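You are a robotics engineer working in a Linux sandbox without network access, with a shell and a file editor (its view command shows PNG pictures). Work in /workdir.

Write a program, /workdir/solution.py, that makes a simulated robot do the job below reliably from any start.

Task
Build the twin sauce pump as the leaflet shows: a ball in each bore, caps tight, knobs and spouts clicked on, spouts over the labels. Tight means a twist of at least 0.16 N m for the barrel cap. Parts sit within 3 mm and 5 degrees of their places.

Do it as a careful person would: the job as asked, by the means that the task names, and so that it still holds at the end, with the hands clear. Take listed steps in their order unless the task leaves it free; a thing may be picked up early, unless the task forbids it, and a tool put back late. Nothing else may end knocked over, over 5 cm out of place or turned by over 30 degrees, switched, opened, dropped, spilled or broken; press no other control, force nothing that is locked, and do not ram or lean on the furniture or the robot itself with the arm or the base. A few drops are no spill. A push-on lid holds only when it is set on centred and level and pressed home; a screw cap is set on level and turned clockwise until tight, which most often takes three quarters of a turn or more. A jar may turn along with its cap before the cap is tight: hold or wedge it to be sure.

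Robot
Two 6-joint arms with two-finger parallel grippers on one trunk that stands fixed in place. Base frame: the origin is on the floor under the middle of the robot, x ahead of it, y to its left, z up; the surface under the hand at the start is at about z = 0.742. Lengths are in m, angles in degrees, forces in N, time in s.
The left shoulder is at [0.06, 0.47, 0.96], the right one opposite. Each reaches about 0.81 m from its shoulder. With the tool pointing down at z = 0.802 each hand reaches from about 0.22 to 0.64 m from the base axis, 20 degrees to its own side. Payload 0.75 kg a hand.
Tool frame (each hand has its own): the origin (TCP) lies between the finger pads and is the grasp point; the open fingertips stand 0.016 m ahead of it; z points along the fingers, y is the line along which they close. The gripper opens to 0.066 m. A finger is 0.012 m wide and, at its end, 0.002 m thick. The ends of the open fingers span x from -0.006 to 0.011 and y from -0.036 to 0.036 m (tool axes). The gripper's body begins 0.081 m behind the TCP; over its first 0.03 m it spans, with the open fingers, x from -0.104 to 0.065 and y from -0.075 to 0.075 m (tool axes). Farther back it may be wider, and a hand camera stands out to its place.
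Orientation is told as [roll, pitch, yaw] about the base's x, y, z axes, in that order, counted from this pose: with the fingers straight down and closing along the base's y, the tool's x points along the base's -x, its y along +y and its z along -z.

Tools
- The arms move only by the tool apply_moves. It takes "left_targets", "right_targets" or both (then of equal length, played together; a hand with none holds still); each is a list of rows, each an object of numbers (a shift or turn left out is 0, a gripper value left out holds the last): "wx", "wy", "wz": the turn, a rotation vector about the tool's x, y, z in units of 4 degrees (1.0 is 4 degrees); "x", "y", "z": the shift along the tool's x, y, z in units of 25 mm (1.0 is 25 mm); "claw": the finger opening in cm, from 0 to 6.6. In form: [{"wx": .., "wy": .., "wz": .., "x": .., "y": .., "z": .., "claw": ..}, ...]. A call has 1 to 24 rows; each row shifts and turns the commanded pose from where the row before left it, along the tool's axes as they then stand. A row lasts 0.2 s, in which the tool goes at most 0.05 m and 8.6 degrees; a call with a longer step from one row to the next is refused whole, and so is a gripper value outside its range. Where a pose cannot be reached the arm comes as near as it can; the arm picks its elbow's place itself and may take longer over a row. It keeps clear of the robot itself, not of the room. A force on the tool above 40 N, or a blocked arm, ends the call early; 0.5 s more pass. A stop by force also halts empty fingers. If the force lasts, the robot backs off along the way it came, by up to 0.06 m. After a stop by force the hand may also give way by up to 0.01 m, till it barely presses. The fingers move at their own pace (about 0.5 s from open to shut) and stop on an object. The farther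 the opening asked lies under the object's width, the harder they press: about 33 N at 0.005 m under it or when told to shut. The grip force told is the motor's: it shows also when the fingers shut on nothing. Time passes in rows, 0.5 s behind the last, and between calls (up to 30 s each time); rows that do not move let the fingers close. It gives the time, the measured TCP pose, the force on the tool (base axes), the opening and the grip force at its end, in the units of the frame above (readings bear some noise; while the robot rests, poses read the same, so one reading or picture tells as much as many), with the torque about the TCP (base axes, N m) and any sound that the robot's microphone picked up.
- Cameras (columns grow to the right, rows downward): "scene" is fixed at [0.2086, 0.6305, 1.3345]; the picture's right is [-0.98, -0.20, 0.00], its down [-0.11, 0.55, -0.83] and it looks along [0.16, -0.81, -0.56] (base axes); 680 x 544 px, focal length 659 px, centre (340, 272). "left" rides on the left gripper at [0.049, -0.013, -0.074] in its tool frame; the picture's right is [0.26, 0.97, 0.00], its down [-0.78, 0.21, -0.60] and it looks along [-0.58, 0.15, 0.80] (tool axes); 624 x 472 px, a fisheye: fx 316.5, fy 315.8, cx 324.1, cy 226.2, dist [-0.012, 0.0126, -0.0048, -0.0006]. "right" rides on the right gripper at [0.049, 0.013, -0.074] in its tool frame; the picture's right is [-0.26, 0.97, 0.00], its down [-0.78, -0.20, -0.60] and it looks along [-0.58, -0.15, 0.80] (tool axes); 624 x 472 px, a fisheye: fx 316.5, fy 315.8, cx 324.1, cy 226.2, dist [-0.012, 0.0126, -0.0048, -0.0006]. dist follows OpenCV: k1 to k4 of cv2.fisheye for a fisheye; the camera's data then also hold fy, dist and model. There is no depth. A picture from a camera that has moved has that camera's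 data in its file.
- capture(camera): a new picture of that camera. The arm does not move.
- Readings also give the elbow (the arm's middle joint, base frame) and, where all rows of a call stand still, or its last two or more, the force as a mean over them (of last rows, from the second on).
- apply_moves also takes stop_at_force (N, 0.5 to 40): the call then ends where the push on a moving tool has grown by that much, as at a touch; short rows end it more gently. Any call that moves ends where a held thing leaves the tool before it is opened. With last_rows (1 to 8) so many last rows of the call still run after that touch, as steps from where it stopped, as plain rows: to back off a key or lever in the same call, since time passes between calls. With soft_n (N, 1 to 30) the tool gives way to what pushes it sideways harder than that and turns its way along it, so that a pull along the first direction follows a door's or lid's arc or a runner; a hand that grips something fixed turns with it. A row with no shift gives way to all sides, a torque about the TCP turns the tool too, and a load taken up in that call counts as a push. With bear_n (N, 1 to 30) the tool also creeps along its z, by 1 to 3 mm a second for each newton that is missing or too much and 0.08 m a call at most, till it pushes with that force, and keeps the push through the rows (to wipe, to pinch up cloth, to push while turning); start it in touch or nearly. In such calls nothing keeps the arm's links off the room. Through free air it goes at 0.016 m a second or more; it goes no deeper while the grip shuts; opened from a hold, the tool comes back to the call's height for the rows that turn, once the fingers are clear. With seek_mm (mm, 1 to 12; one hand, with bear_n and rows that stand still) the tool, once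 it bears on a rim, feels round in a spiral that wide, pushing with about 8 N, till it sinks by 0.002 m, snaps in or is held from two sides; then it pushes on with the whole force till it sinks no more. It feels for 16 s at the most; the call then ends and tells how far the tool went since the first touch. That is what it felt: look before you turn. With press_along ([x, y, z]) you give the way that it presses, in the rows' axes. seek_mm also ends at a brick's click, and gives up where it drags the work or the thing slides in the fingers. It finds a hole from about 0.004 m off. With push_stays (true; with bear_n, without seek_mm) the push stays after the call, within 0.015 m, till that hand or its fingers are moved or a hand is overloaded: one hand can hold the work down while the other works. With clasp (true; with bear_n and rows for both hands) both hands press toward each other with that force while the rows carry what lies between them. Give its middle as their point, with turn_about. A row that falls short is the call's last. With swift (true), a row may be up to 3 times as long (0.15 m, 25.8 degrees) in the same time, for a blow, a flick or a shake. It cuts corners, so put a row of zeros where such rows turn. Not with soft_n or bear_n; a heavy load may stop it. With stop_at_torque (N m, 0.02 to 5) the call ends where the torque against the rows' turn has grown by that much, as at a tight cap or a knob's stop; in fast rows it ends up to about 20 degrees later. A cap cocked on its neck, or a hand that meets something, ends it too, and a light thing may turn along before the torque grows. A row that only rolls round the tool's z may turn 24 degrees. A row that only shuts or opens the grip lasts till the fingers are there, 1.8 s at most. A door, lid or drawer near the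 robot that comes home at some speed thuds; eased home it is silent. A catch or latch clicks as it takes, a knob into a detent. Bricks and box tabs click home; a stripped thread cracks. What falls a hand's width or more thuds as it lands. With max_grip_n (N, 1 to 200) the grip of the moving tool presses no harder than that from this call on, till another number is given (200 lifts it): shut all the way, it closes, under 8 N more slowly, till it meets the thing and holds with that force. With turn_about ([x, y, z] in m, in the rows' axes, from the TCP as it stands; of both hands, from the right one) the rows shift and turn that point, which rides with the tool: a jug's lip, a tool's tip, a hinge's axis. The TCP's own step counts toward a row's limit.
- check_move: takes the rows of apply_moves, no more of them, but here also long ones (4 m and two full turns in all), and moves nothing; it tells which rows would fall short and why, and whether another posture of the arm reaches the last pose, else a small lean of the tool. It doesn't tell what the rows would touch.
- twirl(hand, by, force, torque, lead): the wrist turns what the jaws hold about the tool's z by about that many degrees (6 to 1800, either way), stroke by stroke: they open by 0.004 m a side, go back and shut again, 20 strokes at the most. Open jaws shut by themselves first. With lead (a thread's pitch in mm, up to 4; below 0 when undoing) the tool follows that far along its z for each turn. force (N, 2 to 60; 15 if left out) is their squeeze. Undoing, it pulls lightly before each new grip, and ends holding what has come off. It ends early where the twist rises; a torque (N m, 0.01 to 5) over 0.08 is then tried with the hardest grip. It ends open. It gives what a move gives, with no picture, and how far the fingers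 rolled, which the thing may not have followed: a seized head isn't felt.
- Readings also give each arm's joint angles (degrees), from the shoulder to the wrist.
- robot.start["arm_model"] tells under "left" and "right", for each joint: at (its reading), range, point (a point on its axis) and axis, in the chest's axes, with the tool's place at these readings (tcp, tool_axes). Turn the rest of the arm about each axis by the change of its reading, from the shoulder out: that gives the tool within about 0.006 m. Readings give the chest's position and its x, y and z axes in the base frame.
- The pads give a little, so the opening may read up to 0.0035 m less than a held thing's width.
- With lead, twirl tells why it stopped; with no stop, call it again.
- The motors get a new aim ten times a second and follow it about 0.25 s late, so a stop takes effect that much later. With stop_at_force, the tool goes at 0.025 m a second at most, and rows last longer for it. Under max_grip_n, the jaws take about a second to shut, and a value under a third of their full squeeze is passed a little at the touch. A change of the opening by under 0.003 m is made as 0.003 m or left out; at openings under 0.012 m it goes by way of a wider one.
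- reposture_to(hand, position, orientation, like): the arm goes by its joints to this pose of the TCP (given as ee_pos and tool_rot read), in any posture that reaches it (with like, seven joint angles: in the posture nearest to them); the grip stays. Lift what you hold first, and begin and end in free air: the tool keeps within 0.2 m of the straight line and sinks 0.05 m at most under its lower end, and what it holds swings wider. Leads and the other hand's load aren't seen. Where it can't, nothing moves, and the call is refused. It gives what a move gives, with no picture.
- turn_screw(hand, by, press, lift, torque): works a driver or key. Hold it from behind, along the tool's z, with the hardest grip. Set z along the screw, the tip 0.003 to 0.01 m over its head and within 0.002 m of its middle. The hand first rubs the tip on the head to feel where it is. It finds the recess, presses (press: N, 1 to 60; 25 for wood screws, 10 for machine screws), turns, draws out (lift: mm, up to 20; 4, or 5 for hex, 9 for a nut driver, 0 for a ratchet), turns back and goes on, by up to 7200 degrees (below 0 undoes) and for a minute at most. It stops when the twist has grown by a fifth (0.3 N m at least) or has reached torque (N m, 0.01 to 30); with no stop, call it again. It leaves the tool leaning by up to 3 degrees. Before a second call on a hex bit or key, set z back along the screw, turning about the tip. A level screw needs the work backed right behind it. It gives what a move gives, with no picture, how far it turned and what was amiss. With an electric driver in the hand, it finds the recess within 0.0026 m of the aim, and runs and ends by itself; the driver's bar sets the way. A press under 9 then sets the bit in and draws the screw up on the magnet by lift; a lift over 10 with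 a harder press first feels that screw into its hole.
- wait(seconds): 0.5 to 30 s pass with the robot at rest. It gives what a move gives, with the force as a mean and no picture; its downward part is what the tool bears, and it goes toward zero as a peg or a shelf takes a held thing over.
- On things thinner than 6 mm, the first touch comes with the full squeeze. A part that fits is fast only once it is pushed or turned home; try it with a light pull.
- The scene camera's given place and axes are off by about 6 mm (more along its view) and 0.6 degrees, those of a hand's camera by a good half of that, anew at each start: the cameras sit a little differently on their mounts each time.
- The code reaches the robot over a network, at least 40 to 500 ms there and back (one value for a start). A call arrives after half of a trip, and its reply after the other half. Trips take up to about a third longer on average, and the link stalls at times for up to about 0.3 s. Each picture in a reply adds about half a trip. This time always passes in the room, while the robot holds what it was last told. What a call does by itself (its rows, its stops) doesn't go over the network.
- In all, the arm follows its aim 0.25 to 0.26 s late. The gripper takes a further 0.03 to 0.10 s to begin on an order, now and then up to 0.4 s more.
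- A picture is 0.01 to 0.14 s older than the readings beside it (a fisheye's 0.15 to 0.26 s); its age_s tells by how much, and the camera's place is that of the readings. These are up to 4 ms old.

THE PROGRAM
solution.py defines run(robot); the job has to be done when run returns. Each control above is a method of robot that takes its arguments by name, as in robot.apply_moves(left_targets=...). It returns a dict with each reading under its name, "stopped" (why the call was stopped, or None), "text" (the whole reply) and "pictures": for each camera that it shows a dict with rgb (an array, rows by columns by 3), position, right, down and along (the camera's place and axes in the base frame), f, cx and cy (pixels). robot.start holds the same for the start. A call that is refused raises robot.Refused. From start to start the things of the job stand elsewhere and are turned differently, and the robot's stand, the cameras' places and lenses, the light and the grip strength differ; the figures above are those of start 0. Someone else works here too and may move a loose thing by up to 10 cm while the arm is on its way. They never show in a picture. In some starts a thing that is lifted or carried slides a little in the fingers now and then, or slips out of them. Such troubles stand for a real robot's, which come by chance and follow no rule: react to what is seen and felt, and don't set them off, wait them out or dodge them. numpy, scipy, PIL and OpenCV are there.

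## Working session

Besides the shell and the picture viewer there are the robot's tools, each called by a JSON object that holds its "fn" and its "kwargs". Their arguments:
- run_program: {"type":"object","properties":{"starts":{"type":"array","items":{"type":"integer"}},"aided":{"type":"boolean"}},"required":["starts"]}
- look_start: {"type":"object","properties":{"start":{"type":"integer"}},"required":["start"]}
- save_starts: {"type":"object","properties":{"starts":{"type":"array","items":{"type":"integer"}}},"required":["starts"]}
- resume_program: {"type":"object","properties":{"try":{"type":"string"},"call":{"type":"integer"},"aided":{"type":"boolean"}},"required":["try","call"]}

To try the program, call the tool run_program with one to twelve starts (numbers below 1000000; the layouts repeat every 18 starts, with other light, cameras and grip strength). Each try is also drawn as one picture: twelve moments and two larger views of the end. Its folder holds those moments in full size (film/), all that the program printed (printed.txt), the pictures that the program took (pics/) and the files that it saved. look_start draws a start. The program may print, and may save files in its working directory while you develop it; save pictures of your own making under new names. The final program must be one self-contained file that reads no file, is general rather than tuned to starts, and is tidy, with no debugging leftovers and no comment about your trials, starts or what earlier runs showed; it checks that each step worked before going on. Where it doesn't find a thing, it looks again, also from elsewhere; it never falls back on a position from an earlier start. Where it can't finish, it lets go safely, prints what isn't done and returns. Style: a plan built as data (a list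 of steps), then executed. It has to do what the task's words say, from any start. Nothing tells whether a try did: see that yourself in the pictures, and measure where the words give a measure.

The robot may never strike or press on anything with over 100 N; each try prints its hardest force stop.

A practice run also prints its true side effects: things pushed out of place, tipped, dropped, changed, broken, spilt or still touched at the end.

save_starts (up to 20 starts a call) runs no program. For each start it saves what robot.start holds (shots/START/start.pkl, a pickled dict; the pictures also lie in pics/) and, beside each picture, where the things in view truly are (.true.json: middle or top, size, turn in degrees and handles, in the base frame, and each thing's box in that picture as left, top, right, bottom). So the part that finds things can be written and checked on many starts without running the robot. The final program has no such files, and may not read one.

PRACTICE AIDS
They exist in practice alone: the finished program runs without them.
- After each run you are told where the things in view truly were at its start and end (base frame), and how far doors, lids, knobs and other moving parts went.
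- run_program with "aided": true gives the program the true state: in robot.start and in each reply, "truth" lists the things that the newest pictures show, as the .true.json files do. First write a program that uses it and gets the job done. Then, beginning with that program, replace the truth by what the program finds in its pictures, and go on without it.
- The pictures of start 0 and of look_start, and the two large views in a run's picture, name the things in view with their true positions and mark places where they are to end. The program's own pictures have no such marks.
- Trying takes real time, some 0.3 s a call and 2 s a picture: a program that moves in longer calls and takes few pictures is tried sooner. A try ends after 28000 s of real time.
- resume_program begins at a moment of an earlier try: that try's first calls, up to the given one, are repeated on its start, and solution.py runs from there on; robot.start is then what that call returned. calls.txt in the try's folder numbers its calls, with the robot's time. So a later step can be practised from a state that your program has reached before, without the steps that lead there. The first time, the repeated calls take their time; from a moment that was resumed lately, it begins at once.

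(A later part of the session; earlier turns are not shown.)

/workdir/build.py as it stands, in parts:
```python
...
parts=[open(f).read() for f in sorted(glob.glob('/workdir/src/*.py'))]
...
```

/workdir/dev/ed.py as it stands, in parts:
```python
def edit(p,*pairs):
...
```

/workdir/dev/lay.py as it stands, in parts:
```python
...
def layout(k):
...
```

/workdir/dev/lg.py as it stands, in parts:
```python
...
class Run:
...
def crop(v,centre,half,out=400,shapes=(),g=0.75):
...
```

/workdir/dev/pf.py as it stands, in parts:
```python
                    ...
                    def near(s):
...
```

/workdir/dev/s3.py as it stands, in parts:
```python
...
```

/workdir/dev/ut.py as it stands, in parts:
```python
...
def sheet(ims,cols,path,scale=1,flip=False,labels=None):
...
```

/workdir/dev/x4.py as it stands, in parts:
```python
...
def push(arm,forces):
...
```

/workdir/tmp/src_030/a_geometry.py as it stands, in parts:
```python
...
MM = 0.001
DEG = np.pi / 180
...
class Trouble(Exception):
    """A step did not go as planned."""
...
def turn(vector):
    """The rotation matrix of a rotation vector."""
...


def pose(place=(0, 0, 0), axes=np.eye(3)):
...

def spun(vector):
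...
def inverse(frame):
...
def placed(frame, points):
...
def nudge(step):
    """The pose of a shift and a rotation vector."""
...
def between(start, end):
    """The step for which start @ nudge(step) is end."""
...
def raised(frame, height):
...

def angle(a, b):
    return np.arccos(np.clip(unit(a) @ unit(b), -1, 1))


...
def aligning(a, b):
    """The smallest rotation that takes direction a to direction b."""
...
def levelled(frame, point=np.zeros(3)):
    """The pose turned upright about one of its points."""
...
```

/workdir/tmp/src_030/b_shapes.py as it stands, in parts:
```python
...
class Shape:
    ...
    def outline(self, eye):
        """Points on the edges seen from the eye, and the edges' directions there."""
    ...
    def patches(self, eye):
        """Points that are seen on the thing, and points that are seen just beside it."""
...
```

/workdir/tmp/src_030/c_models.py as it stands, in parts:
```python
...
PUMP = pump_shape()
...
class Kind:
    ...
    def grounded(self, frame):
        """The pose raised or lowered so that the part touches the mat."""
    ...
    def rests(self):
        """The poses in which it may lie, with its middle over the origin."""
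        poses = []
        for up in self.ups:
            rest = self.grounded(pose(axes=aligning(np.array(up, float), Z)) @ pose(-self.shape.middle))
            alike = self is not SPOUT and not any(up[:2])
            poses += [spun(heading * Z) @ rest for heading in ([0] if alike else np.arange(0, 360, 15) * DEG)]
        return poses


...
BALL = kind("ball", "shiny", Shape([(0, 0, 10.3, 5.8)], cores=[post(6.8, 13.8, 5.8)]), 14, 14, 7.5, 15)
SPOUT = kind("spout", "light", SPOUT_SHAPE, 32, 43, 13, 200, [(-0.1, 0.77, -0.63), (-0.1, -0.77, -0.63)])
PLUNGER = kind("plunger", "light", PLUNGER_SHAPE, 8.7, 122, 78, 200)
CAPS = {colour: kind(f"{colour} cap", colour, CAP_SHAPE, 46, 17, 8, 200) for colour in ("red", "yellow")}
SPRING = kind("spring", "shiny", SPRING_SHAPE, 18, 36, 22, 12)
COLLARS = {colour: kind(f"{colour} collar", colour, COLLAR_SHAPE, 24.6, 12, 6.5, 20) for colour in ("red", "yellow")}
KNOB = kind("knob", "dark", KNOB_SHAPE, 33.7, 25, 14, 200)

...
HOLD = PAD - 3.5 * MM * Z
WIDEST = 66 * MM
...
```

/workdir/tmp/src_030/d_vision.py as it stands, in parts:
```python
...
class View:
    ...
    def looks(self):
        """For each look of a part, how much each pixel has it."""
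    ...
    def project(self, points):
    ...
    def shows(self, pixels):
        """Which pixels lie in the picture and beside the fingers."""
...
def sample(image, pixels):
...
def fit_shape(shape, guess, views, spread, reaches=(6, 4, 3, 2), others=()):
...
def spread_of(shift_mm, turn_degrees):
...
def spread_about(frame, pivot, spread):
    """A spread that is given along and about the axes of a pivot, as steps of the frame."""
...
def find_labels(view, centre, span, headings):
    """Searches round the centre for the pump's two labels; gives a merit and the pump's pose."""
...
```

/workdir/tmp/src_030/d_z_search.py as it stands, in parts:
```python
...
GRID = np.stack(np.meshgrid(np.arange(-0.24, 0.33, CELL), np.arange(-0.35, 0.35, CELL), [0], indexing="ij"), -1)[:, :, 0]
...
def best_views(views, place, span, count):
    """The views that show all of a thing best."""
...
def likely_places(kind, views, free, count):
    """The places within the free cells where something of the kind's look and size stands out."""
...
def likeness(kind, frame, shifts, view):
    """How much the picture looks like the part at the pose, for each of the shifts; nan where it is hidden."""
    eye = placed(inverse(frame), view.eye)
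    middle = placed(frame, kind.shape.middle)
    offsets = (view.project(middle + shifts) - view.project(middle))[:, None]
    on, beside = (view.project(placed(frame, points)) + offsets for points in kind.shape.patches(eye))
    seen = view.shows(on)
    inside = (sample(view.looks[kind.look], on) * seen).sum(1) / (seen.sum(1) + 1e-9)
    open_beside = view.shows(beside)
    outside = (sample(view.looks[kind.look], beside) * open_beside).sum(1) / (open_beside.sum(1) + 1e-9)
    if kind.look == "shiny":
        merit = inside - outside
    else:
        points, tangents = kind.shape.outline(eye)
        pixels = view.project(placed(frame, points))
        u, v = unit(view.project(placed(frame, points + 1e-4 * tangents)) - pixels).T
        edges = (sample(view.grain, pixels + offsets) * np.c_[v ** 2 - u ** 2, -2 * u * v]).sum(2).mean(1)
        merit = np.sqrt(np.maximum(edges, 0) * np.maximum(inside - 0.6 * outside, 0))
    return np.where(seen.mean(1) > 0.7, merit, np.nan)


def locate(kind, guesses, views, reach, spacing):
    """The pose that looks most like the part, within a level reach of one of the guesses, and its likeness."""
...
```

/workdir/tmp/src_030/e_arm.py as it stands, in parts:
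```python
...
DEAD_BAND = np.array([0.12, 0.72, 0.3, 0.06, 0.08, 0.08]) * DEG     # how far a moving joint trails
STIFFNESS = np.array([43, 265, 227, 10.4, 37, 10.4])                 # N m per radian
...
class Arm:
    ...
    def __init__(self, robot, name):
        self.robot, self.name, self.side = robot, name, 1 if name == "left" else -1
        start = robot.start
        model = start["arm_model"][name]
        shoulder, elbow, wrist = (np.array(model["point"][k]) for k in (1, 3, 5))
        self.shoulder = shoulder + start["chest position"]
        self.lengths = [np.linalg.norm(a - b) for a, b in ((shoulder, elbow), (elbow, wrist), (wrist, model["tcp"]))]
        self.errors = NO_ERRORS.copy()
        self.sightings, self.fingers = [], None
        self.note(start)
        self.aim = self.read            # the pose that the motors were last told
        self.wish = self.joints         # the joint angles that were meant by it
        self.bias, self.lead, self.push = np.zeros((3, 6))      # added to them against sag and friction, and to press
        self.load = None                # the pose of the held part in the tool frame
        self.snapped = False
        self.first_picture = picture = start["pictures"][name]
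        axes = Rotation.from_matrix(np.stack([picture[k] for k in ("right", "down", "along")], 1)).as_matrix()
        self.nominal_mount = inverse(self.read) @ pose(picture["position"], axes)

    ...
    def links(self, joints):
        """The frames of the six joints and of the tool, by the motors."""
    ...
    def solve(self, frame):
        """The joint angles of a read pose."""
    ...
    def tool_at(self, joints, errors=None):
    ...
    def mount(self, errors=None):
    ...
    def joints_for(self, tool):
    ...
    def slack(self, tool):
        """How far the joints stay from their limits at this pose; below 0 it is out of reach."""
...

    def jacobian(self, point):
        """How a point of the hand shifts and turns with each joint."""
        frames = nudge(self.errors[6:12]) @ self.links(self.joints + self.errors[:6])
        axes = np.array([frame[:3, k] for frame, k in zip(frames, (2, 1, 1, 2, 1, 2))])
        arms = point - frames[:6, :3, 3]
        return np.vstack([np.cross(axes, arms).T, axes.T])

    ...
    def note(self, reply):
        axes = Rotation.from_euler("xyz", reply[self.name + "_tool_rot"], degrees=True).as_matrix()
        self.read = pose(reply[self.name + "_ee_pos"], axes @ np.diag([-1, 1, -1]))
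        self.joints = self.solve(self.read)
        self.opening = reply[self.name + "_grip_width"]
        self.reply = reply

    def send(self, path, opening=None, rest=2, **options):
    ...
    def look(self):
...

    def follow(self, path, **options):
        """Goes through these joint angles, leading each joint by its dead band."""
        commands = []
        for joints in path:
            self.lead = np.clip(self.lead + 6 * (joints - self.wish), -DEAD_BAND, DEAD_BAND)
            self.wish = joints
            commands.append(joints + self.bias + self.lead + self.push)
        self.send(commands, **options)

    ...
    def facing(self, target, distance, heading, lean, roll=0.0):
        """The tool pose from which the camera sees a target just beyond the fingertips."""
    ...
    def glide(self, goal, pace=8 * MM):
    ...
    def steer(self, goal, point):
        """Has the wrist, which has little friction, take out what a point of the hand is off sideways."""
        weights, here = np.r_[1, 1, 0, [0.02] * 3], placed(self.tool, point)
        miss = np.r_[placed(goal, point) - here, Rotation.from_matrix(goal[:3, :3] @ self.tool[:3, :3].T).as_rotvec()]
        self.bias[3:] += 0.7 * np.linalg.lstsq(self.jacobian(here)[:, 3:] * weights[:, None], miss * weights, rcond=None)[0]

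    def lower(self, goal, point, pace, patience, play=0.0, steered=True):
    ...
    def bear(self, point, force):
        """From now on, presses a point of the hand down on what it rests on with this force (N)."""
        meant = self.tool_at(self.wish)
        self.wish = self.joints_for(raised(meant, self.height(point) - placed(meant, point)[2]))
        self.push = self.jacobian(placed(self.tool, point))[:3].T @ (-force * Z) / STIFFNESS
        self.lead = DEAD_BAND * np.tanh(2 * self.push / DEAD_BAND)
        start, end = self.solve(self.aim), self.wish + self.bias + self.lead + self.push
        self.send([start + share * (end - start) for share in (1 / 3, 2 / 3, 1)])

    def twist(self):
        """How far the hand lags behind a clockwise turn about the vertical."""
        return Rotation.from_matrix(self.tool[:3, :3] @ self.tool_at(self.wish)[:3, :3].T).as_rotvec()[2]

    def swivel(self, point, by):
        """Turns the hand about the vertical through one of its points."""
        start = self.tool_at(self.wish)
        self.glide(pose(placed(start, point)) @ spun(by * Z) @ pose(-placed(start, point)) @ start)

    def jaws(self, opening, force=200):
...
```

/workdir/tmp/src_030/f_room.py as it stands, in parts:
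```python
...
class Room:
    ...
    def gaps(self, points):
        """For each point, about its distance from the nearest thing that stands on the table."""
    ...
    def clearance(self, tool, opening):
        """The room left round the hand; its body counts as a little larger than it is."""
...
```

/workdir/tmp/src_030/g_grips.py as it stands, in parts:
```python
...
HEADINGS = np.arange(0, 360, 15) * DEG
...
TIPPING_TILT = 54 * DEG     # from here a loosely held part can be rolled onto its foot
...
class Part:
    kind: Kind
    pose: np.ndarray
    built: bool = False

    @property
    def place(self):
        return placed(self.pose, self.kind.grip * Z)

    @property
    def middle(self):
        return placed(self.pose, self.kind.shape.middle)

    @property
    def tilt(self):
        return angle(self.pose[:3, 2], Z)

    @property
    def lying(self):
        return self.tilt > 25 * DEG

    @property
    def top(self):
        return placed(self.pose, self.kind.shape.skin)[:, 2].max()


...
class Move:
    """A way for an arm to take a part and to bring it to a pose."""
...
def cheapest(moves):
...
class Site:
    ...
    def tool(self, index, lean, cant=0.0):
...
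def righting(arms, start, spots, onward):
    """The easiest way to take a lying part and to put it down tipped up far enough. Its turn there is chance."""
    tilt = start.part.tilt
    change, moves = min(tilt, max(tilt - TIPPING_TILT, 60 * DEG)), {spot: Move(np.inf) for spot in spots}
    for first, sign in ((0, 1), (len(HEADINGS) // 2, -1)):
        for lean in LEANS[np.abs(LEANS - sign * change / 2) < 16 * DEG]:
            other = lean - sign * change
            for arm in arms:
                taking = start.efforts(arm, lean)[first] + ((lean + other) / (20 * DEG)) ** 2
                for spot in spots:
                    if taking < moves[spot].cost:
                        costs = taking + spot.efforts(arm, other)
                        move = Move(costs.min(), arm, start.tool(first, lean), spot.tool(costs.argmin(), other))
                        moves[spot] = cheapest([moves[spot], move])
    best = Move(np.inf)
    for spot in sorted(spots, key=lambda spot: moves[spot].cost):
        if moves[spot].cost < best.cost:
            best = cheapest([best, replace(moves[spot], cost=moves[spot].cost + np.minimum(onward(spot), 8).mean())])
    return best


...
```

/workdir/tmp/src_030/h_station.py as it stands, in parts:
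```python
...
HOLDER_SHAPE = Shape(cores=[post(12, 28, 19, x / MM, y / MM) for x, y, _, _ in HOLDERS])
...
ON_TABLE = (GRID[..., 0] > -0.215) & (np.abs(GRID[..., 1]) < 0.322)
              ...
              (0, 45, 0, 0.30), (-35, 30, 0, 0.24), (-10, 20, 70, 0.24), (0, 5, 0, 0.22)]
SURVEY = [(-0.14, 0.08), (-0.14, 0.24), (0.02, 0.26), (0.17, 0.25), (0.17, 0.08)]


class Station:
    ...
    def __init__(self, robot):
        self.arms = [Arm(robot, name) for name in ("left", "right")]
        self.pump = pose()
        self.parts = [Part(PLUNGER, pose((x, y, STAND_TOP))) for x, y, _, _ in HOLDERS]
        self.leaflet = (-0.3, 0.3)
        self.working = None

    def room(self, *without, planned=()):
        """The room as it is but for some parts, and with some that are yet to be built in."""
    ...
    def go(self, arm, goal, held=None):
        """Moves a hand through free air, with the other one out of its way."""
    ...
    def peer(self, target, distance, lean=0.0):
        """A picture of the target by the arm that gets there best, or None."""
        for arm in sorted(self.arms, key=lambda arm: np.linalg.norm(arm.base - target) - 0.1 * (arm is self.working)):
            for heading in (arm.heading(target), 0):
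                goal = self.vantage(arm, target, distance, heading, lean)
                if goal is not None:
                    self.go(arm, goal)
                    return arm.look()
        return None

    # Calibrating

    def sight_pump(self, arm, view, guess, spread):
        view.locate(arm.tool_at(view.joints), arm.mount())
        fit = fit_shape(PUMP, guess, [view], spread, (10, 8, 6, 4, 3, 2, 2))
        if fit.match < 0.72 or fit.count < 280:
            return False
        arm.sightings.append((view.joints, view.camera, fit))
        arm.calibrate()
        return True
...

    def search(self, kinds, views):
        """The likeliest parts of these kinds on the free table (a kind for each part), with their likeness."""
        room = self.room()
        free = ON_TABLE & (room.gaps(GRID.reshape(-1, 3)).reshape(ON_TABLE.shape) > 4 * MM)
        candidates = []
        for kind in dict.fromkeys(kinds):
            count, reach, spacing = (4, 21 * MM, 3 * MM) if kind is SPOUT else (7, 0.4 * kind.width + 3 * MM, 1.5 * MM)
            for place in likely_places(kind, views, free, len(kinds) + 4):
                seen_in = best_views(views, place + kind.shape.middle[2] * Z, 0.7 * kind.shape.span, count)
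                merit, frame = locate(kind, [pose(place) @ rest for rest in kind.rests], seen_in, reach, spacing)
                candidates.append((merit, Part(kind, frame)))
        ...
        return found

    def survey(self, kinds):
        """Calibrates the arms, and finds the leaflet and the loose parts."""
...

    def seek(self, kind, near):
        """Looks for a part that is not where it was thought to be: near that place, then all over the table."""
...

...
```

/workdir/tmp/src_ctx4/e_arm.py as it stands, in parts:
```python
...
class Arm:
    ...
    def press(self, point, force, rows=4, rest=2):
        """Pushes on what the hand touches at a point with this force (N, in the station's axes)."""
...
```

View /workdir/tmp/a.png

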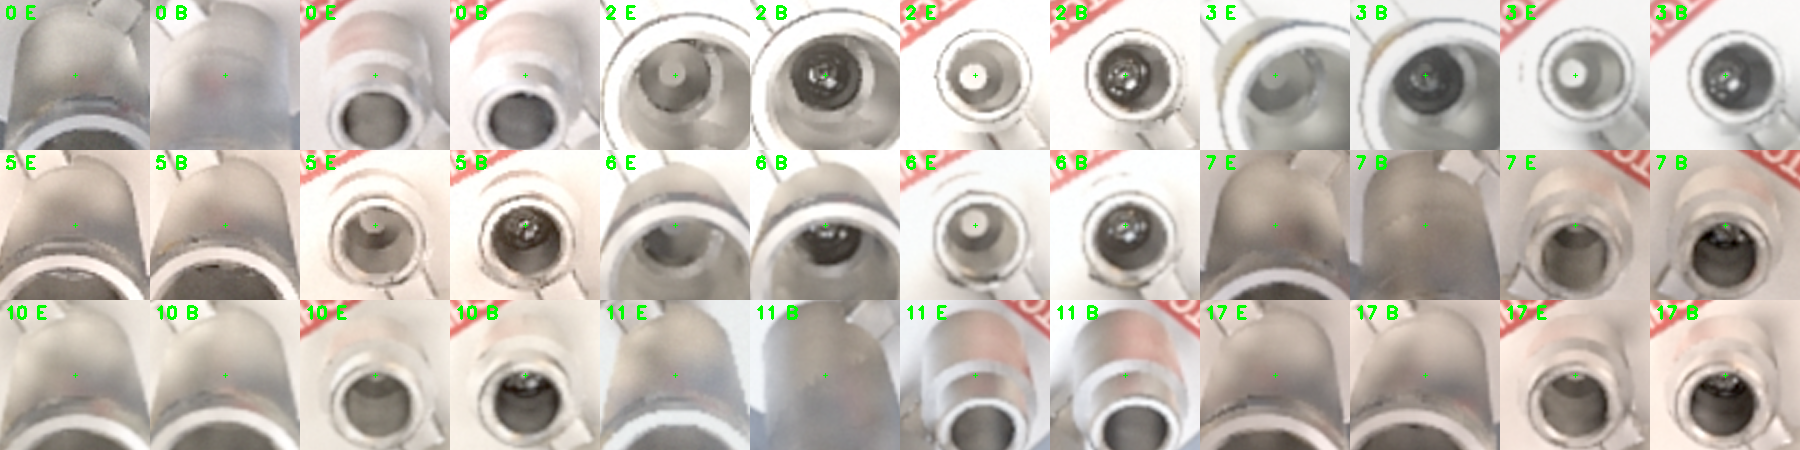

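```bash
cd /workdir/dev && python3 s3.py 030_start5 322 335 | cut -c1-170; python3 s9.py 030_start5 330 334 | cut -c1-200; python3 - <<'EOF'
from lg import *
import collections
S=collections.defaultdict(list)
for n in('030_start0','030_start2','030_start3','030_start5','030_start6','030_start10','030_start11','030_start17'):
    R=Run(n+'/'); O,_=lay.layout(int(n.split('start')[1])%18)
    for l in R.looks:
        if l['tag']!='check': continue
        F=[f for f in R.L['fits'] if f['shot']==l['shot'] and f['name']!='pump']
        if not F: continue
        f=max(F,key=lambda f:f['match']); S[f['name']].append('%.0f>%.1f m%.2f n%d'%(f['guess'][2,3]/MM,f['pose'][2,3]/MM,f['match'],f['count']))
for k,v in S.items(): print(k,' | '.join(v))
EOF
```

```text
323 l grasp.jaws r4 hold [109.7   5.   46.1] cmd- [-2.1 -0.8 -1. ] dq [-0.  -0.2  0.6 -0.7 -0.3  0.6] op 36.4 F [ 5 -3  2]   
324 l grasp.approach r2 hold [108.9   3.7  46.5] cmd- [ 0.2 -1.6  7. ] dq [-0.  -0.7  0.2 -0.5 -0.   0.2] op 36.4 F [ 3 -3  0]   
325 l approach.lower r3 hold [108.1   4.3  33.8] cmd- [-0.8 -1.   1.1] dq [-0.  -0.3  0.5 -0.6 -0.4  0.4] op 36.4 F [-13  10   3]   
326 l approach.lower r3 hold [111.6   2.   29.4] cmd- [-2.5 -0.2 -1.3] dq [ 0.  -0.3  0.9 -0.8 -0.4  0.6] op 36.4 F [ 3 -1  2]   
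327 l approach.lower r2 hold [112.    1.7  23.2] cmd- [-1.2 -0.9  0.9] dq [-0.  -0.5  1.  -0.9 -0.8  0.8] op 36.4 F [-15  11   5]   
328 l approach.lower r2 hold [112.7   1.4  22.3] cmd- [-3.6  0.2 -2.8] dq [-0.  -0.3  1.2 -0.9 -0.5  0.7] op 36.4 F [1 1 3]   
329 l approach.lower r2 hold [112.5   1.7  19.8] cmd- [-3.4 -0.1 -3.6] dq [ 0.  -0.1  0.8 -1.1 -0.3  0.9] op 36.4 F [ 2 -1  4]   
330 l grasp.lower r3 hold [109.    2.8   9.2] cmd- [-1.9 -0.5 -2.7] dq [-0.  -0.1  0.8 -0.7 -0.7  0.3] op 36.4 F [-16  10   6]   
331 l grasp.lower r2 hold [110.6   2.3   9.3] cmd- [-3.1  0.  -5.6] dq [-0.1 -0.1  1.4 -0.8 -1.3  0.9] op 36.4 F [-14  10   9]   
332 l grasp.lower r2 hold [112.3   1.5   9.5] cmd- [-4.7  0.9 -9.2] dq [-0.1  0.1  1.5 -1.  -1.1  1.3] op 36.4 F [-4  3 10]   
333 l grasp.lower r2 hold [112.8   0.9   9.7] cmd- [ -5.2   1.5 -12.8] dq [-0.1  0.5  1.4 -0.6 -1.2  1. ] op 36.4 F [-12   9  14]   
334 l grasp.lower r3 hold [109.    3.3   9.1] cmd- [-0.6 -2.3 11.2] dq [-0.2 -1.6  1.3 -0.3 -0.6  0.6] op 36.4 F [ 4 -1 -2]   
335 l recover.jaws r4 hold [109.    3.5   9.2] cmd- [-0.6 -2.5 11.1] dq [-0.1 -1.5  1.2 -0.7 -0.5  0.6] op 48.4 F [ 14 -10  -4]   
330 l grasp.lower 3/5 3/5 3/5 2/6 | tool pt [ 19.  -42.9 -87.7] at [35.7 33.9 84.6] z [ 0.3 -0.5 -0.8] y [ 0.8  0.6 -0. ]
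331 l grasp.lower 2/6 2/6 3/5 | tool pt [ 54.2 -22.  -72. ] at [41.9 62.1 52.3] z [ 0.3 -0.5 -0.8] y [ 0.8  0.6 -0. ]
332 l grasp.lower 3/5 3/5 4/4 | tool pt [ 54.2 -22.  -72. ] at [43.1 61.2 51.9] z [ 0.3 -0.5 -0.8] y [ 0.8  0.6 -0. ]
333 l grasp.lower 4/4 4/4 4/4 | tool pt [ 54.2 -22.  -72. ] at [43.5 60.9 51.6] z [ 0.3 -0.5 -0.8] y [ 0.8  0.6 -0. ]
334 l grasp.lower 4/10 4/16 4/16 2/6 | tool pt [ 19.  -42.9 -87.7] at [35.8 33.9 84.9] z [ 0.3 -0.5 -0.8] y [ 0.8  0.6 -0. ]
spout 38>37.5 m0.88 n121 | 38>37.8 m0.75 n121 | 38>37.9 m0.60 n120 | 38>37.9 m0.60 n120 | 38>38.8 m0.58 n119 | 38>38.1 m0.69 n119 | 38>37.4 m0.75 n118 | 38>37.4 m0.82 n118 | 38>37.6 m0.64 n119 | 38>37.1 m0.72 n120 | 38>37.8 m0.71 n121 | 38>37.0 m0.74 n121 | 38>38.2 m0.62 n120 | 38>37.3 m0.64 n120 | 38>36.9 m0.83 n120 | 38>36.8 m0.74 n119
plunger 30>31.3 m0.83 n99 | 30>30.0 m0.79 n97 | 30>31.4 m0.72 n98 | 30>31.1 m0.77 n99 | 30>31.9 m0.80 n98 | 30>30.5 m0.65 n96 | 30>30.7 m0.82 n97 | 30>30.9 m0.80 n97 | 30>30.6 m0.64 n96 | 30>30.0 m0.54 n96 | 30>30.9 m0.73 n99 | 30>30.8 m0.72 n96 | 30>30.0 m0.81 n97 | 30>29.9 m0.81 n96 | 30>30.3 m0.67 n97 | 30>31.1 m0.81 n98
cap 80>83.7 m0.92 n88 | 74>73.4 m0.82 n115 | 80>81.0 m0.86 n116 | 74>73.4 m0.70 n114 | 80>79.3 m0.69 n114 | 74>75.0 m0.75 n108 | 80>81.6 m0.63 n116 | 74>74.1 m0.82 n116 | 80>79.5 m0.87 n117 | 74>74.4 m0.76 n109 | 80>80.3 m0.83 n118 | 74>75.7 m0.68 n115 | 80>80.2 m0.78 n63 | 74>73.7 m0.84 n116 | 80>80.3 m0.75 n83 | 80>79.8 m0.85 n116 | 74>73.4 m0.87 n113 | 80>80.3 m0.89 n74 | 74>73.9 m0.86 n72 | 80>78.9 m0.77 n115 | 74>73.0 m0.86 n114 | 80>79.8 m0.85 n117 | 74>74.0 m0.72 n118 | 80>79.6 m0.82 n116 | 74>72.8 m0.92 n118 | 80>79.7 m0.84 n118 | 74>74.4 m0.77 n118 | 80>80.1 m0.78 n103
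spring 91>90.3 m0.85 n59 | 91>89.3 m0.90 n60 | 91>89.4 m0.92 n59 | 91>90.6 m0.85 n54 | 91>88.6 m0.95 n59 | 91>90.4 m0.94 n62 | 91>90.8 m0.78 n60 | 91>89.7 m0.93 n59 | 91>90.3 m0.95 n59 | 91>93.2 m0.82 n89 | 91>89.9 m0.88 n59 | 91>88.8 m0.83 n58
collar 127>127.4 m0.83 n96 | 127>128.6 m0.74 n103 | 127>126.8 m0.71 n94 | 127>128.2 m0.76 n101 | 127>127.5 m0.78 n95 | 127>128.2 m0.78 n103 | 127>128.0 m0.73 n103 | 127>127.3 m0.76 n98 | 127>127.5 m0.79 n95 | 127>127.7 m0.84 n95 | 127>127.0 m0.90 n92 | 127>127.4 m0.84 n100
knob 143>142.5 m0.79 n128 | 143>142.6 m0.93 n126 | 143>142.6 m0.92 n125 | 143>142.8 m0.96 n127 | 143>143.1 m0.82 n128 | 143>142.3 m0.79 n129 | 143>142.4 m0.79 n128 | 143>141.0 m0.74 n121 | 143>142.3 m0.78 n128 | 143>142.6 m0.74 n125
```

```bash
cd /workdir && cp -r src tmp/src_031pre && cd dev && cat > e1.py <<'EOF'
from ed import *
# models
edit('src/c_models.py',
'''SPOUT_SHAPE, 32, 43, 13, 200, [(-0.1, 0.77, -0.63), (-0.1, -0.77, -0.63)])''',
'''SPOUT_SHAPE, 32, 43, 13, 200,
             [(x, side * y, z) for x, y, z in ((-0.1, 0.77, -0.63), (0.24, 0.96, -0.09)) for side in (-1, 1)])''',
'PLUNGER_SHAPE, 8.7, 122, 78, 200)','PLUNGER_SHAPE, 8.7, 122, 78, 200, [(1, 0, -0.09)])',
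'CAP_SHAPE, 46, 17, 8, 200) for','CAP_SHAPE, 46, 17, 8, 200, [X, -Z]) for',
'SPRING_SHAPE, 18, 36, 22, 12)','SPRING_SHAPE, 18, 36, 22, 12, [X])',
'COLLAR_SHAPE, 24.6, 12, 6.5, 20) for','COLLAR_SHAPE, 24.6, 12, 6.5, 20, [X]) for',
'KNOB_SHAPE, 33.7, 25, 14, 200)','KNOB_SHAPE, 33.7, 25, 14, 200, [(0.77, 0, 0.64), X, -Z])',
'''            rest = self.grounded(pose(axes=aligning(np.array(up, float), Z)) @ pose(-self.shape.middle))
''','''            axes = turn(np.pi * X) if up[2] == -1 else aligning(np.array(up, float), Z)
            rest = self.grounded(pose(axes=axes) @ pose(-self.shape.middle))
''',
'"""The poses in which it may lie, with its middle over the origin."""','"""The poses in which it may lie, with its middle over the origin; the first one is upright."""',
)
edit('src/d_z_search.py',
'''    open_beside = view.shows(beside)
''','''    if kind is KNOB:        # its flat top may mirror the lamp
        inside = np.minimum(2 * inside, 1)
    open_beside = view.shows(beside)
''')
# arm
edit('src/e_arm.py',
'''        self.bias, self.lead, self.push = np.zeros((3, 6))      # added to them against sag and friction, and to press
''','''        self.bias, self.lead = np.zeros((2, 6))         # added to them against sag and friction
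        self.force, self.bearing = 0, HOLD              # how hard a point of the hand presses down
''',
'''    def jacobian(self, point):
        """How a point of the hand shifts and turns with each joint."""
        frames = nudge(self.errors[6:12]) @ self.links(self.joints + self.errors[:6])
        axes = np.array([frame[:3, k] for frame, k in zip(frames, (2, 1, 1, 2, 1, 2))])
        arms = point - frames[:6, :3, 3]
''','''    def jacobian(self, joints, point):
        """How a point of the hand shifts and turns with each joint."""
        frames = nudge(self.errors[6:12]) @ self.links(joints + self.errors[:6])
        axes = np.array([frame[:3, k] for frame, k in zip(frames, (2, 1, 1, 2, 1, 2))])
        arms = placed(self.tool_at(joints), point) - frames[:6, :3, 3]
''',
'''        self.reply = reply
''','''        self.torque = reply[self.name + "_wrist_torque"][2]     # against a clockwise turn
''',
'''                self.bias, self.lead, self.push = np.zeros((3, 6))
''','''                self.bias, self.lead, self.force = np.zeros(6), np.zeros(6), 0
''',
'''commands.append(joints + self.bias + self.lead + self.push)''','''commands.append(joints + self.bias + self.lead + self.push())''',
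'''    def follow(self, path, **options):''','''    def push(self):
        """How far the soft joints are told beyond the wish, so that they press."""
        return self.jacobian(self.wish, self.bearing)[2] * -self.force / STIFFNESS

    def follow(self, path, **options):''',
'''        weights, here = np.r_[1, 1, 0, [0.02] * 3], placed(self.tool, point)
        miss = np.r_[placed(goal, point) - here, Rotation.from_matrix(goal[:3, :3] @ self.tool[:3, :3].T).as_rotvec()]
        self.bias[3:] += 0.7 * np.linalg.lstsq(self.jacobian(here)[:, 3:] * weights[:, None], miss * weights, rcond=None)[0]
''','''        weights, tool = np.r_[1, 1, 0, [0.02] * 3], self.tool
        miss = np.r_[placed(goal, point) - placed(tool, point), Rotation.from_matrix(goal[:3, :3] @ tool[:3, :3].T).as_rotvec()]
        slopes = self.jacobian(self.joints, point)[:, 3:] * weights[:, None]
        self.bias[3:] += 0.7 * np.linalg.lstsq(slopes, miss * weights, rcond=None)[0]
''',
'''        self.push = self.jacobian(placed(self.tool, point))[:3].T @ (-force * Z) / STIFFNESS
        self.lead = DEAD_BAND * np.tanh(2 * self.push / DEAD_BAND)
        start, end = self.solve(self.aim), self.wish + self.bias + self.lead + self.push
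''','''        self.force, self.bearing = force, point
        self.lead = DEAD_BAND * np.tanh(2 * self.push() / DEAD_BAND)
        start, end = self.solve(self.aim), self.wish + self.bias + self.lead + self.push()
''',
'''    def twist(self):
        """How far the hand lags behind a clockwise turn about the vertical."""
        return Rotation.from_matrix(self.tool[:3, :3] @ self.tool_at(self.wish)[:3, :3].T).as_rotvec()[2]

    def swivel(self, point, by):
        """Turns the hand about the vertical through one of its points."""
        start = self.tool_at(self.wish)
        self.glide(pose(placed(start, point)) @ spun(by * Z) @ pose(-placed(start, point)) @ start)
''','''    def swivel(self, point, by, sink=0.0):
        """Turns the hand about the vertical through one of its points."""
        start = raised(self.tool_at(self.wish), -sink)
        self.glide(swivelled(start, point, by))
''')
edit('src/a_geometry.py','''def angle(a, b):''','''def swivelled(frame, point, by):
    """The pose turned about the vertical through one of its points."""
    return pose(placed(frame, point), turn(by * Z) @ frame[:3, :3]) @ pose(-point)


def angle(a, b):''')
edit('src/g_grips.py','''    built: bool = False
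''','''    tumbled: bool = False       # it may lie in any way
    sure: bool = False          # two searches have found it at this place
    built: bool = False
''',
'''    change, moves = min(tilt, max(tilt - TIPPING_TILT, 60 * DEG)), {spot: Move(np.inf) for spot in spots}
''','''    change, moves = min(tilt, np.clip(tilt - TIPPING_TILT, 60 * DEG, 90 * DEG)), {spot: Move(np.inf) for spot in spots}
''')
# station
between('src/h_station.py','    def search(self, kinds, views):','    def survey(','''    def search(self, kinds, views, tumbled=False):
        """The likeliest parts of these kinds on the free table (a kind for each part), with their likeness."""
        room = self.room()
        free = ON_TABLE & (room.gaps(GRID.reshape(-1, 3)).reshape(ON_TABLE.shape) > 4 * MM)
        candidates = []
        for kind in dict.fromkeys(kinds):
            anyhow, shape = tumbled or kind is SPOUT, kind.shape
            count, reach, spacing = (4, 0.55 * shape.span + 3 * MM, 3 * MM) if anyhow else (7, 0.4 * kind.width + 3 * MM, 1.5 * MM)
            if kind is BALL:
                count, spacing = 7, 1.5 * MM
            for place in likely_places(kind, views, free, len(kinds) + 4):
                seen_in = best_views(views, place + kind.width / 2 * Z, 0.7 * shape.span, count)
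                merit, frame = locate(kind, [pose(place) @ rest for rest in kind.rests[:None if anyhow else 1]], seen_in, reach, spacing)
                candidates.append((merit, Part(kind, frame, anyhow)))
        wanted, found = list(kinds), []
        for merit, part in sorted(candidates, key=lambda candidate: -candidate[0]):
            apart = all(np.hypot(*(part.middle - other.middle)[:2]) > (part.kind.width + other.kind.width) / 2 for _, other in found)
            clear = room.gaps(np.array([part.middle, part.place]) * [1, 1, 0]).min() > min(0.4 * part.kind.width, 10 * MM)
            if part.kind in wanted and apart and clear:
                wanted.remove(part.kind)
                found.append((merit, part))
        return found

''')
between('src/h_station.py','    def seek(self, kind, near):',None,'''    def seek(self, kind, near, tumbled):
        """Looks for a part that is not where it was thought to be: near that place, then all over the table."""
        self.searches += 1
        if self.searches > MOST_SEARCHES:
            raise Trouble(f"it is no use to look for the {kind.name} again")
        for arm in self.arms:
            arm.jaws(WIDEST)
        views, found = [], []
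        close = [near * [1, 1, 0] + shift for shift in 0.07 * np.array([X, Y, -X, -Y])]
        halves = [[np.array([x, side * y, 0]) for x, y in SURVEY] for side in sorted((1, -1), key=lambda side: -side * near[1])]
        for targets, distance in ((close, 0.24), (halves[0], 0.3), (halves[1], 0.3)):
            views += [view for view in (self.peer(target, distance) for target in targets) if view]
            found = self.search([kind], views, tumbled) if views else []
            if found and found[0][0] > 0.55:
                break
        if not found or found[0][0] < 0.33:
            raise Trouble(f"a {kind.name} is not to be found")
        self.parts.append(found[0][1])
        return found[0][1]

    def others(self, part):
        """The shapes that may hide a part, or the pump if no part is named."""
        fixed = [(HOLDER_SHAPE, pose())] + ([(PUMP, self.pump)] if part else [])
        return fixed + [(other.kind.shape, other.pose) for other in self.parts if other is not part]

    def sight(self, part, view):
        """Measures a part that stands free in a close picture; tells whether it is there."""
        kind, shape, others = part.kind, part.kind.shape, self.others(part)
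        if kind is BALL:
            merit, frame = locate(kind, [part.pose], [view], 14 * MM, 0.5 * MM)
            part.pose = frame if merit > 0.5 else part.pose
            return merit > 0.5

        def share(fit):
            """The match, lessened where much of the outline is hidden."""
            return fit.match * min(1, fit.count / (0.5 * len(shape.outline(placed(inverse(fit.pose), view.eye))[0])))

        guesses = [part.pose]
        if part.tumbled:
            rests = [pose(part.middle * [1, 1, 0]) @ rest for rest in kind.rests]
            located = [locate(kind, [guess], [view], 24 * MM, 2 * MM) for guess in guesses + rests]
            guesses += [frame for _, frame in sorted(located, key=lambda entry: -entry[0])[:8]]
        elif kind is not PLUNGER:
            guesses.append(locate(kind, guesses, [view], 14 * MM, 1 * MM)[1])
        spread = spread_of((2, 2, 1), (5, 5, 8 if part.tumbled else 0.01))
        fit = max((fit_shape(shape, guess, [view], spread_about(guess, pose(placed(guess, shape.middle)), spread),
                             (8, 6, 4, 3, 2, 2), others) for guess in guesses), key=share)
        if share(fit) < (0.3 if kind is PLUNGER else 0.5):
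            return False
        part.pose = fit.pose
        if part.tilt < 9 * DEG:
            spread = spread_of((2, 2, 0.5), (0.1, 0.1, 3 if kind is SPOUT else 0.01))
            part.pose = fit_shape(shape, levelled(part.pose, shape.middle), [view], spread, (3, 2, 2), others).pose
        return True

    def move_pump(self, frame):
        """Notes a new pose of the pump and of all that is built in."""
        frame = raised(levelled(frame), -frame[2, 3])
        for part in self.parts:
            if part.built:
                part.pose = frame @ inverse(self.pump) @ part.pose
        self.pump = frame

    def track_pump(self, view):
        """Follows the pump, which stands loose on the mat; tells whether the picture shows it."""
        others = self.others(None)
        fit = fit_shape(PUMP, self.pump, [view], spread_of((3, 3, 0.3), (0.1, 0.1, 2)), (6, 4, 3, 2, 2), others)
        if fit.count < 150:
            return False
        if fit.match < 0.5:
            _, labelled = find_labels(view, self.pump[:3, 3], 0.18, np.arange(-30, 31, 2) * DEG)
            guesses = [self.pump @ pose(shift) for shift in 8 * MM * np.array([X, Y, -X, -Y])] + [labelled] * (labelled is not None)
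            fit = max((fit_shape(PUMP, guess, [view], spread_of((8, 8, 4), (1, 1, 3)), (10, 8, 6, 4, 3, 2, 2), others)
                       for guess in guesses), key=lambda fit: fit.match * (fit.count >= 150))
            if fit.match < 0.5:
                return False
        self.move_pump(fit.pose)
        return True

    def review_pump(self):
        """Steps back to see where the pump stands now."""
        for distance, lean in ((0.27, 10), (0.3, 30)):
            view = self.peer(placed(self.pump, 30 * MM * Z), distance, lean * DEG)
            if view and self.track_pump(view):
                return
''')
edit('src/h_station.py','''        self.working = None

    def room(''','''        self.working = None         # the arm that is over the table
        self.searches = 0

    def room(''',
'''(0.17, 0.25), (0.17, 0.08)]
''','''(0.17, 0.25), (0.17, 0.08)]
MOST_SEARCHES = 12
''',
'''    # Calibrating
''','''    def peer_down(self, target, distance):
        """A picture from straight above the target, or None."""
        room, moves = self.room(), []
        for arm in self.arms:
            for heading in HEADINGS:
                goal = arm.facing(target, distance, heading, 0)
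                goal = pose(target, aligning(placed(goal, arm.mount()[:3, 3]) - target, Z)) @ pose(-target) @ goal
                if arm.slack(goal) > 2 * DEG and room.clearance(goal, arm.opening) > 0.015:
                    moves.append(Move(np.abs(arm.joints_for(goal) - arm.wish).max() + 3 * (arm is not self.working), arm, goal))
        move = cheapest(moves)
        if move.arm:
            self.go(move.arm, move.taking)
            return move.arm.look()
        return None

    # Calibrating
''')
EOF
python3 e1.py && cd .. && python3 build.py && cd dev && R="030_start0 030_start2 030_start3 030_start5 030_start6 030_start7 030_start10 030_start11 030_start17"; timeout 550 python3 t58.py knob,cap,collar,spring,ball $R; cat t42.py
```

```text
030_start0 45 take spring True [ 1.4  2.6 -1.3] d 165
030_start3 109 take knob False [-1.4  4.4  0.5] d 140
030_start3 129 take knob False [-5.8 -3.7  0.5] d 142
030_start5 42 take spring True [ 4.5 -2.5 -0.1] d 170
030_start11 32 take ball True [-1.4  2.3  3.3] d 225
030_start17 54 take spring True [ 2.7  0.6 -1.7] d 229
ball 43 fail 0 rms 1.01 max 2.7
spring 47 fail 0 rms 1.37 max 5.1
collar 58 fail 0 rms 0.72 max 1.8
cap 42 fail 0 rms 1.11 max 1.9
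knob 53 fail 2 rms 0.60 max 1.6
t 27.11427640914917
# dry run on a kinematic mock
from sol import *
import sol,pickle,sys,time,os
np.set_printoptions(precision=1,suppress=True,linewidth=200)
KINDS_={k.name:k for k in [BALL,SPOUT,PLUNGER,SPRING,KNOB,*CAPS.values(),*COLLARS.values()]}
class Mock:
    class Refused(Exception): pass
    def __init__(s,start): s.start=start; s.n=0; s.rows=0; s.pics=0
def send(self,path,opening=None,rest=2,**o):
    self.robot.n+=1; self.robot.rows+=len(path)+rest
    for q in path: self.joints=np.clip(self.joints,q-DEAD_BAND,q+DEAD_BAND); self.aim=self.links(q)[-1]
    if opening is not None: self.opening=opening
Arm.send=send
def look(self): self.robot.pics+=1; return 1
Arm.look=look; Arm.bear=lambda s,p,f: setattr(s,'snapped',True)
Station.sight=lambda s,p,v: True; Station.track_pump=lambda s,v:None; Builder.holds=lambda s,a,p:True
sol.fit_shape=lambda sh,g,*a,**k: Fit(g,None,1,100)
def shut(self,arm,part): arm.opening=part.kind.width; arm.load=inverse(arm.tool)@part.pose
Builder.shut=shut
LOG=[]
FAIL=set()
def measure(s,arm,part):
    arm.look()
    if 'fail' in sys.argv[0:1]+[os.environ.get('F','')] and part.kind.name not in FAIL: FAIL.add(part.kind.name); raise Trouble('test')
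Builder.measure=measure
_c=Builder.carry_out
def carry(self,part,move):
    q=[move.arm.joints_for(t)[2]/DEG for t in(move.taking,move.setting)]; l=[angle(t[:3,2],-Z)/DEG for t in(move.taking,move.setting)]; far=np.hypot(*(move.setting[:2,3]-[0,0]))
    pump=abs(move.setting[0,3])<0.06 and abs(move.setting[1,3])<0.09
    if move.cost>2.5 or not pump: LOG.append('%s%s(%d,%d)%s c%.1f l%d/%d e%d/%d k%.0f'%(move.arm.name[0].upper(),part.kind.name.split()[-1],*part.place[:2]/MM,'' if pump else '>(%d,%d)'%tuple(move.setting[:2,3]/MM),move.cost,*l,*q,self.station.room(part).clearance(move.taking,gape(part.kind))/MM))
    return _c(self,part,move)
Builder.carry_out=carry
_r=Builder.roll_up
def roll(self,arm,part): _r(self,arm,part); part.pose=levelled(part.pose)@spun(np.random.uniform(-1,1)*Z)
Builder.roll_up=roll
def stroke(self,arm,tools):
    self.tt=getattr(self,'tt',0)
    if self.tt==0: LOG.append('screw %s l%d n%d'%(arm.name[0],angle(tools[0][:3,2],-Z)/DEG+.5,len(tools)))
    for c,t in enumerate(tools[1:],1):
        arm.glide(t); self.tt+=15
        if self.tt>=720:
            if c<=2: self.tt=0
            return c
Builder.stroke=stroke
for k in map(int,sys.argv[1:]):
    *parts,lf,errs,start=pickle.load(open('/workdir/tmp/L%d.pkl'%k,'rb')); r=Mock(start); b=Builder(r); st=b.station; st.leaflet=lf; st.parts=[Part(KINDS_[n],p) for n,p in parts]; np.random.seed(k)
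    for a,e in zip(st.arms,errs): a.errors=e; a.sightings=[None]*9; a.joints=a.wish=a.joints_for(pointing(a.base*[1,1,0]+[0.21,-a.side*0.05,0.28],0))
    LOG.clear(); t0=time.time(); ok=all(carry_through(r,b,s) for s in PLAN[1:])
    if not ok:
        seat=[s for s in SEATS if s not in b.seated][0]; p=b.loose(seat)[0]; room=st.room(p); print('   part',p.place/MM,p.tilt/DEG,np.arctan2(-p.pose[1,2],-p.pose[0,2])/DEG,'leaflet',np.array(lf)/MM,[(q.kind.name,((q.place-p.place)[:2]/MM).round().tolist()) for q in st.parts if 0<np.linalg.norm(q.place-p.place)<0.08])
        for nm,S in(('take',Site.of(room,p)),('seat',b.site(room,seat))):
          for a in st.arms:
            o=[]
            for l in LEANS:
                T=[S.tool(j,l) for j in range(24) if S.misfit(S.tool(j,l))<np.inf]; T=[t for t in T if min(a.slack(t),a.slack(raised(t,S.rise)))>0]
                if T: o.append('%d:%d f%.1f c%.0f'%(round(l/DEG),len(T),fingers_at(T[0],p.kind.width)[:,2].min()/MM,max(min(room.clearance(t,gape(p.kind)),room.clearance(raised(t,S.rise),gape(p.kind,15*MM))-4*MM) for t in T)/MM))
            print('   ',nm,a.name,' '.join(o))
    print(k,ok,'pump',(-st.arms[0].base[:2]+[0.06,0.47]).round(2).tolist(),'calls',r.n,'rows',r.rows,'pics',r.pics,'t%.0f'%(time.time()-t0),'; '.join(LOG),flush=True)
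```

```bash
cd /workdir/dev && cat > t59.py <<'EOF'
from lg import *
R=Run('030_start3/'); O,_=lay.layout(3)
for s in (109,129):
    l=[l for l in R.looks if l['shot']==s][0]; v=R.view(l)
    c=min([np.array(t['centre'])-O for t in l['truth'] if 'knob' in t['name']],key=lambda c:np.linalg.norm(c-placed(l['tool'],HOLD)))
    P=pose(c*[1,1,0]); m,f=locate(KNOB,[P],[v],14*MM,1*MM); print(m,(f-P)[:3,3]/MM,likeness(KNOB,P,np.zeros((1,3)),v))
    on,be=[sample(v.looks['dark'],v.project(placed(P,p))[None]).mean() for p in KNOB.shape.patches(placed(inverse(P),v.eye))]; print(on,be)
    for g in (P,f):
        ft=fit_shape(KNOB.shape,g,[v],spread_of((2,2,1),(5,5,.01)),(8,6,4,3,2,2)); print(ft.match,ft.count,(ft.pose-P)[:3,3]/MM)
ut.sheet([crop(v,c,45*MM,400,[(KNOB.shape,P)]),cv2.cvtColor((v.looks['dark']*255).astype(np.uint8),cv2.COLOR_GRAY2BGR)[:400,100:500].copy()],2,'/workdir/tmp/a.png')
EOF
python3 t59.py
```

```text
0.6961064470323894 [ 0. -1.  0.] [0.7]
0.3794314 0.40943354
0.9291338582677166 127 [-0.  -0.7 -0. ]
0.937007874015748 127 [-0.  -0.7 -0. ]
0.686202106128216 [ 0. -1.  0.] [0.7]
0.3777361 0.40264952
0.8740157480314961 127 [ 0.2 -0.6  0. ]
0.8818897637795275 127 [ 0.2 -0.6  0. ]
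```

```bash
cd /workdir/dev && sed -i 's/m,f=locate(KNOB,\[P\]/m,f=locate(KNOB,[pose([-0.0014,0.0044,0])@P]/; s/for g in (P,f)/for g in (pose([-0.0014,0.0044,0])@P,f)/' t59.py && python3 t59.py
```

```text
0.6997674843651254 [-15.4  -1.6   0. ] [0.7]
0.3794314 0.40943354
0.21428571428571427 126 [-1.5  2.1  0.4]
0.23387096774193547 124 [-14.9  -0.5   0.2]
0.7097417142848363 [-15.4  -2.6   0. ] [0.7]
0.3777361 0.40264952
0.2440944881889764 127 [-1.8  1.9  0.4]
0.224 125 [-15.4  -2.6   0. ]
```

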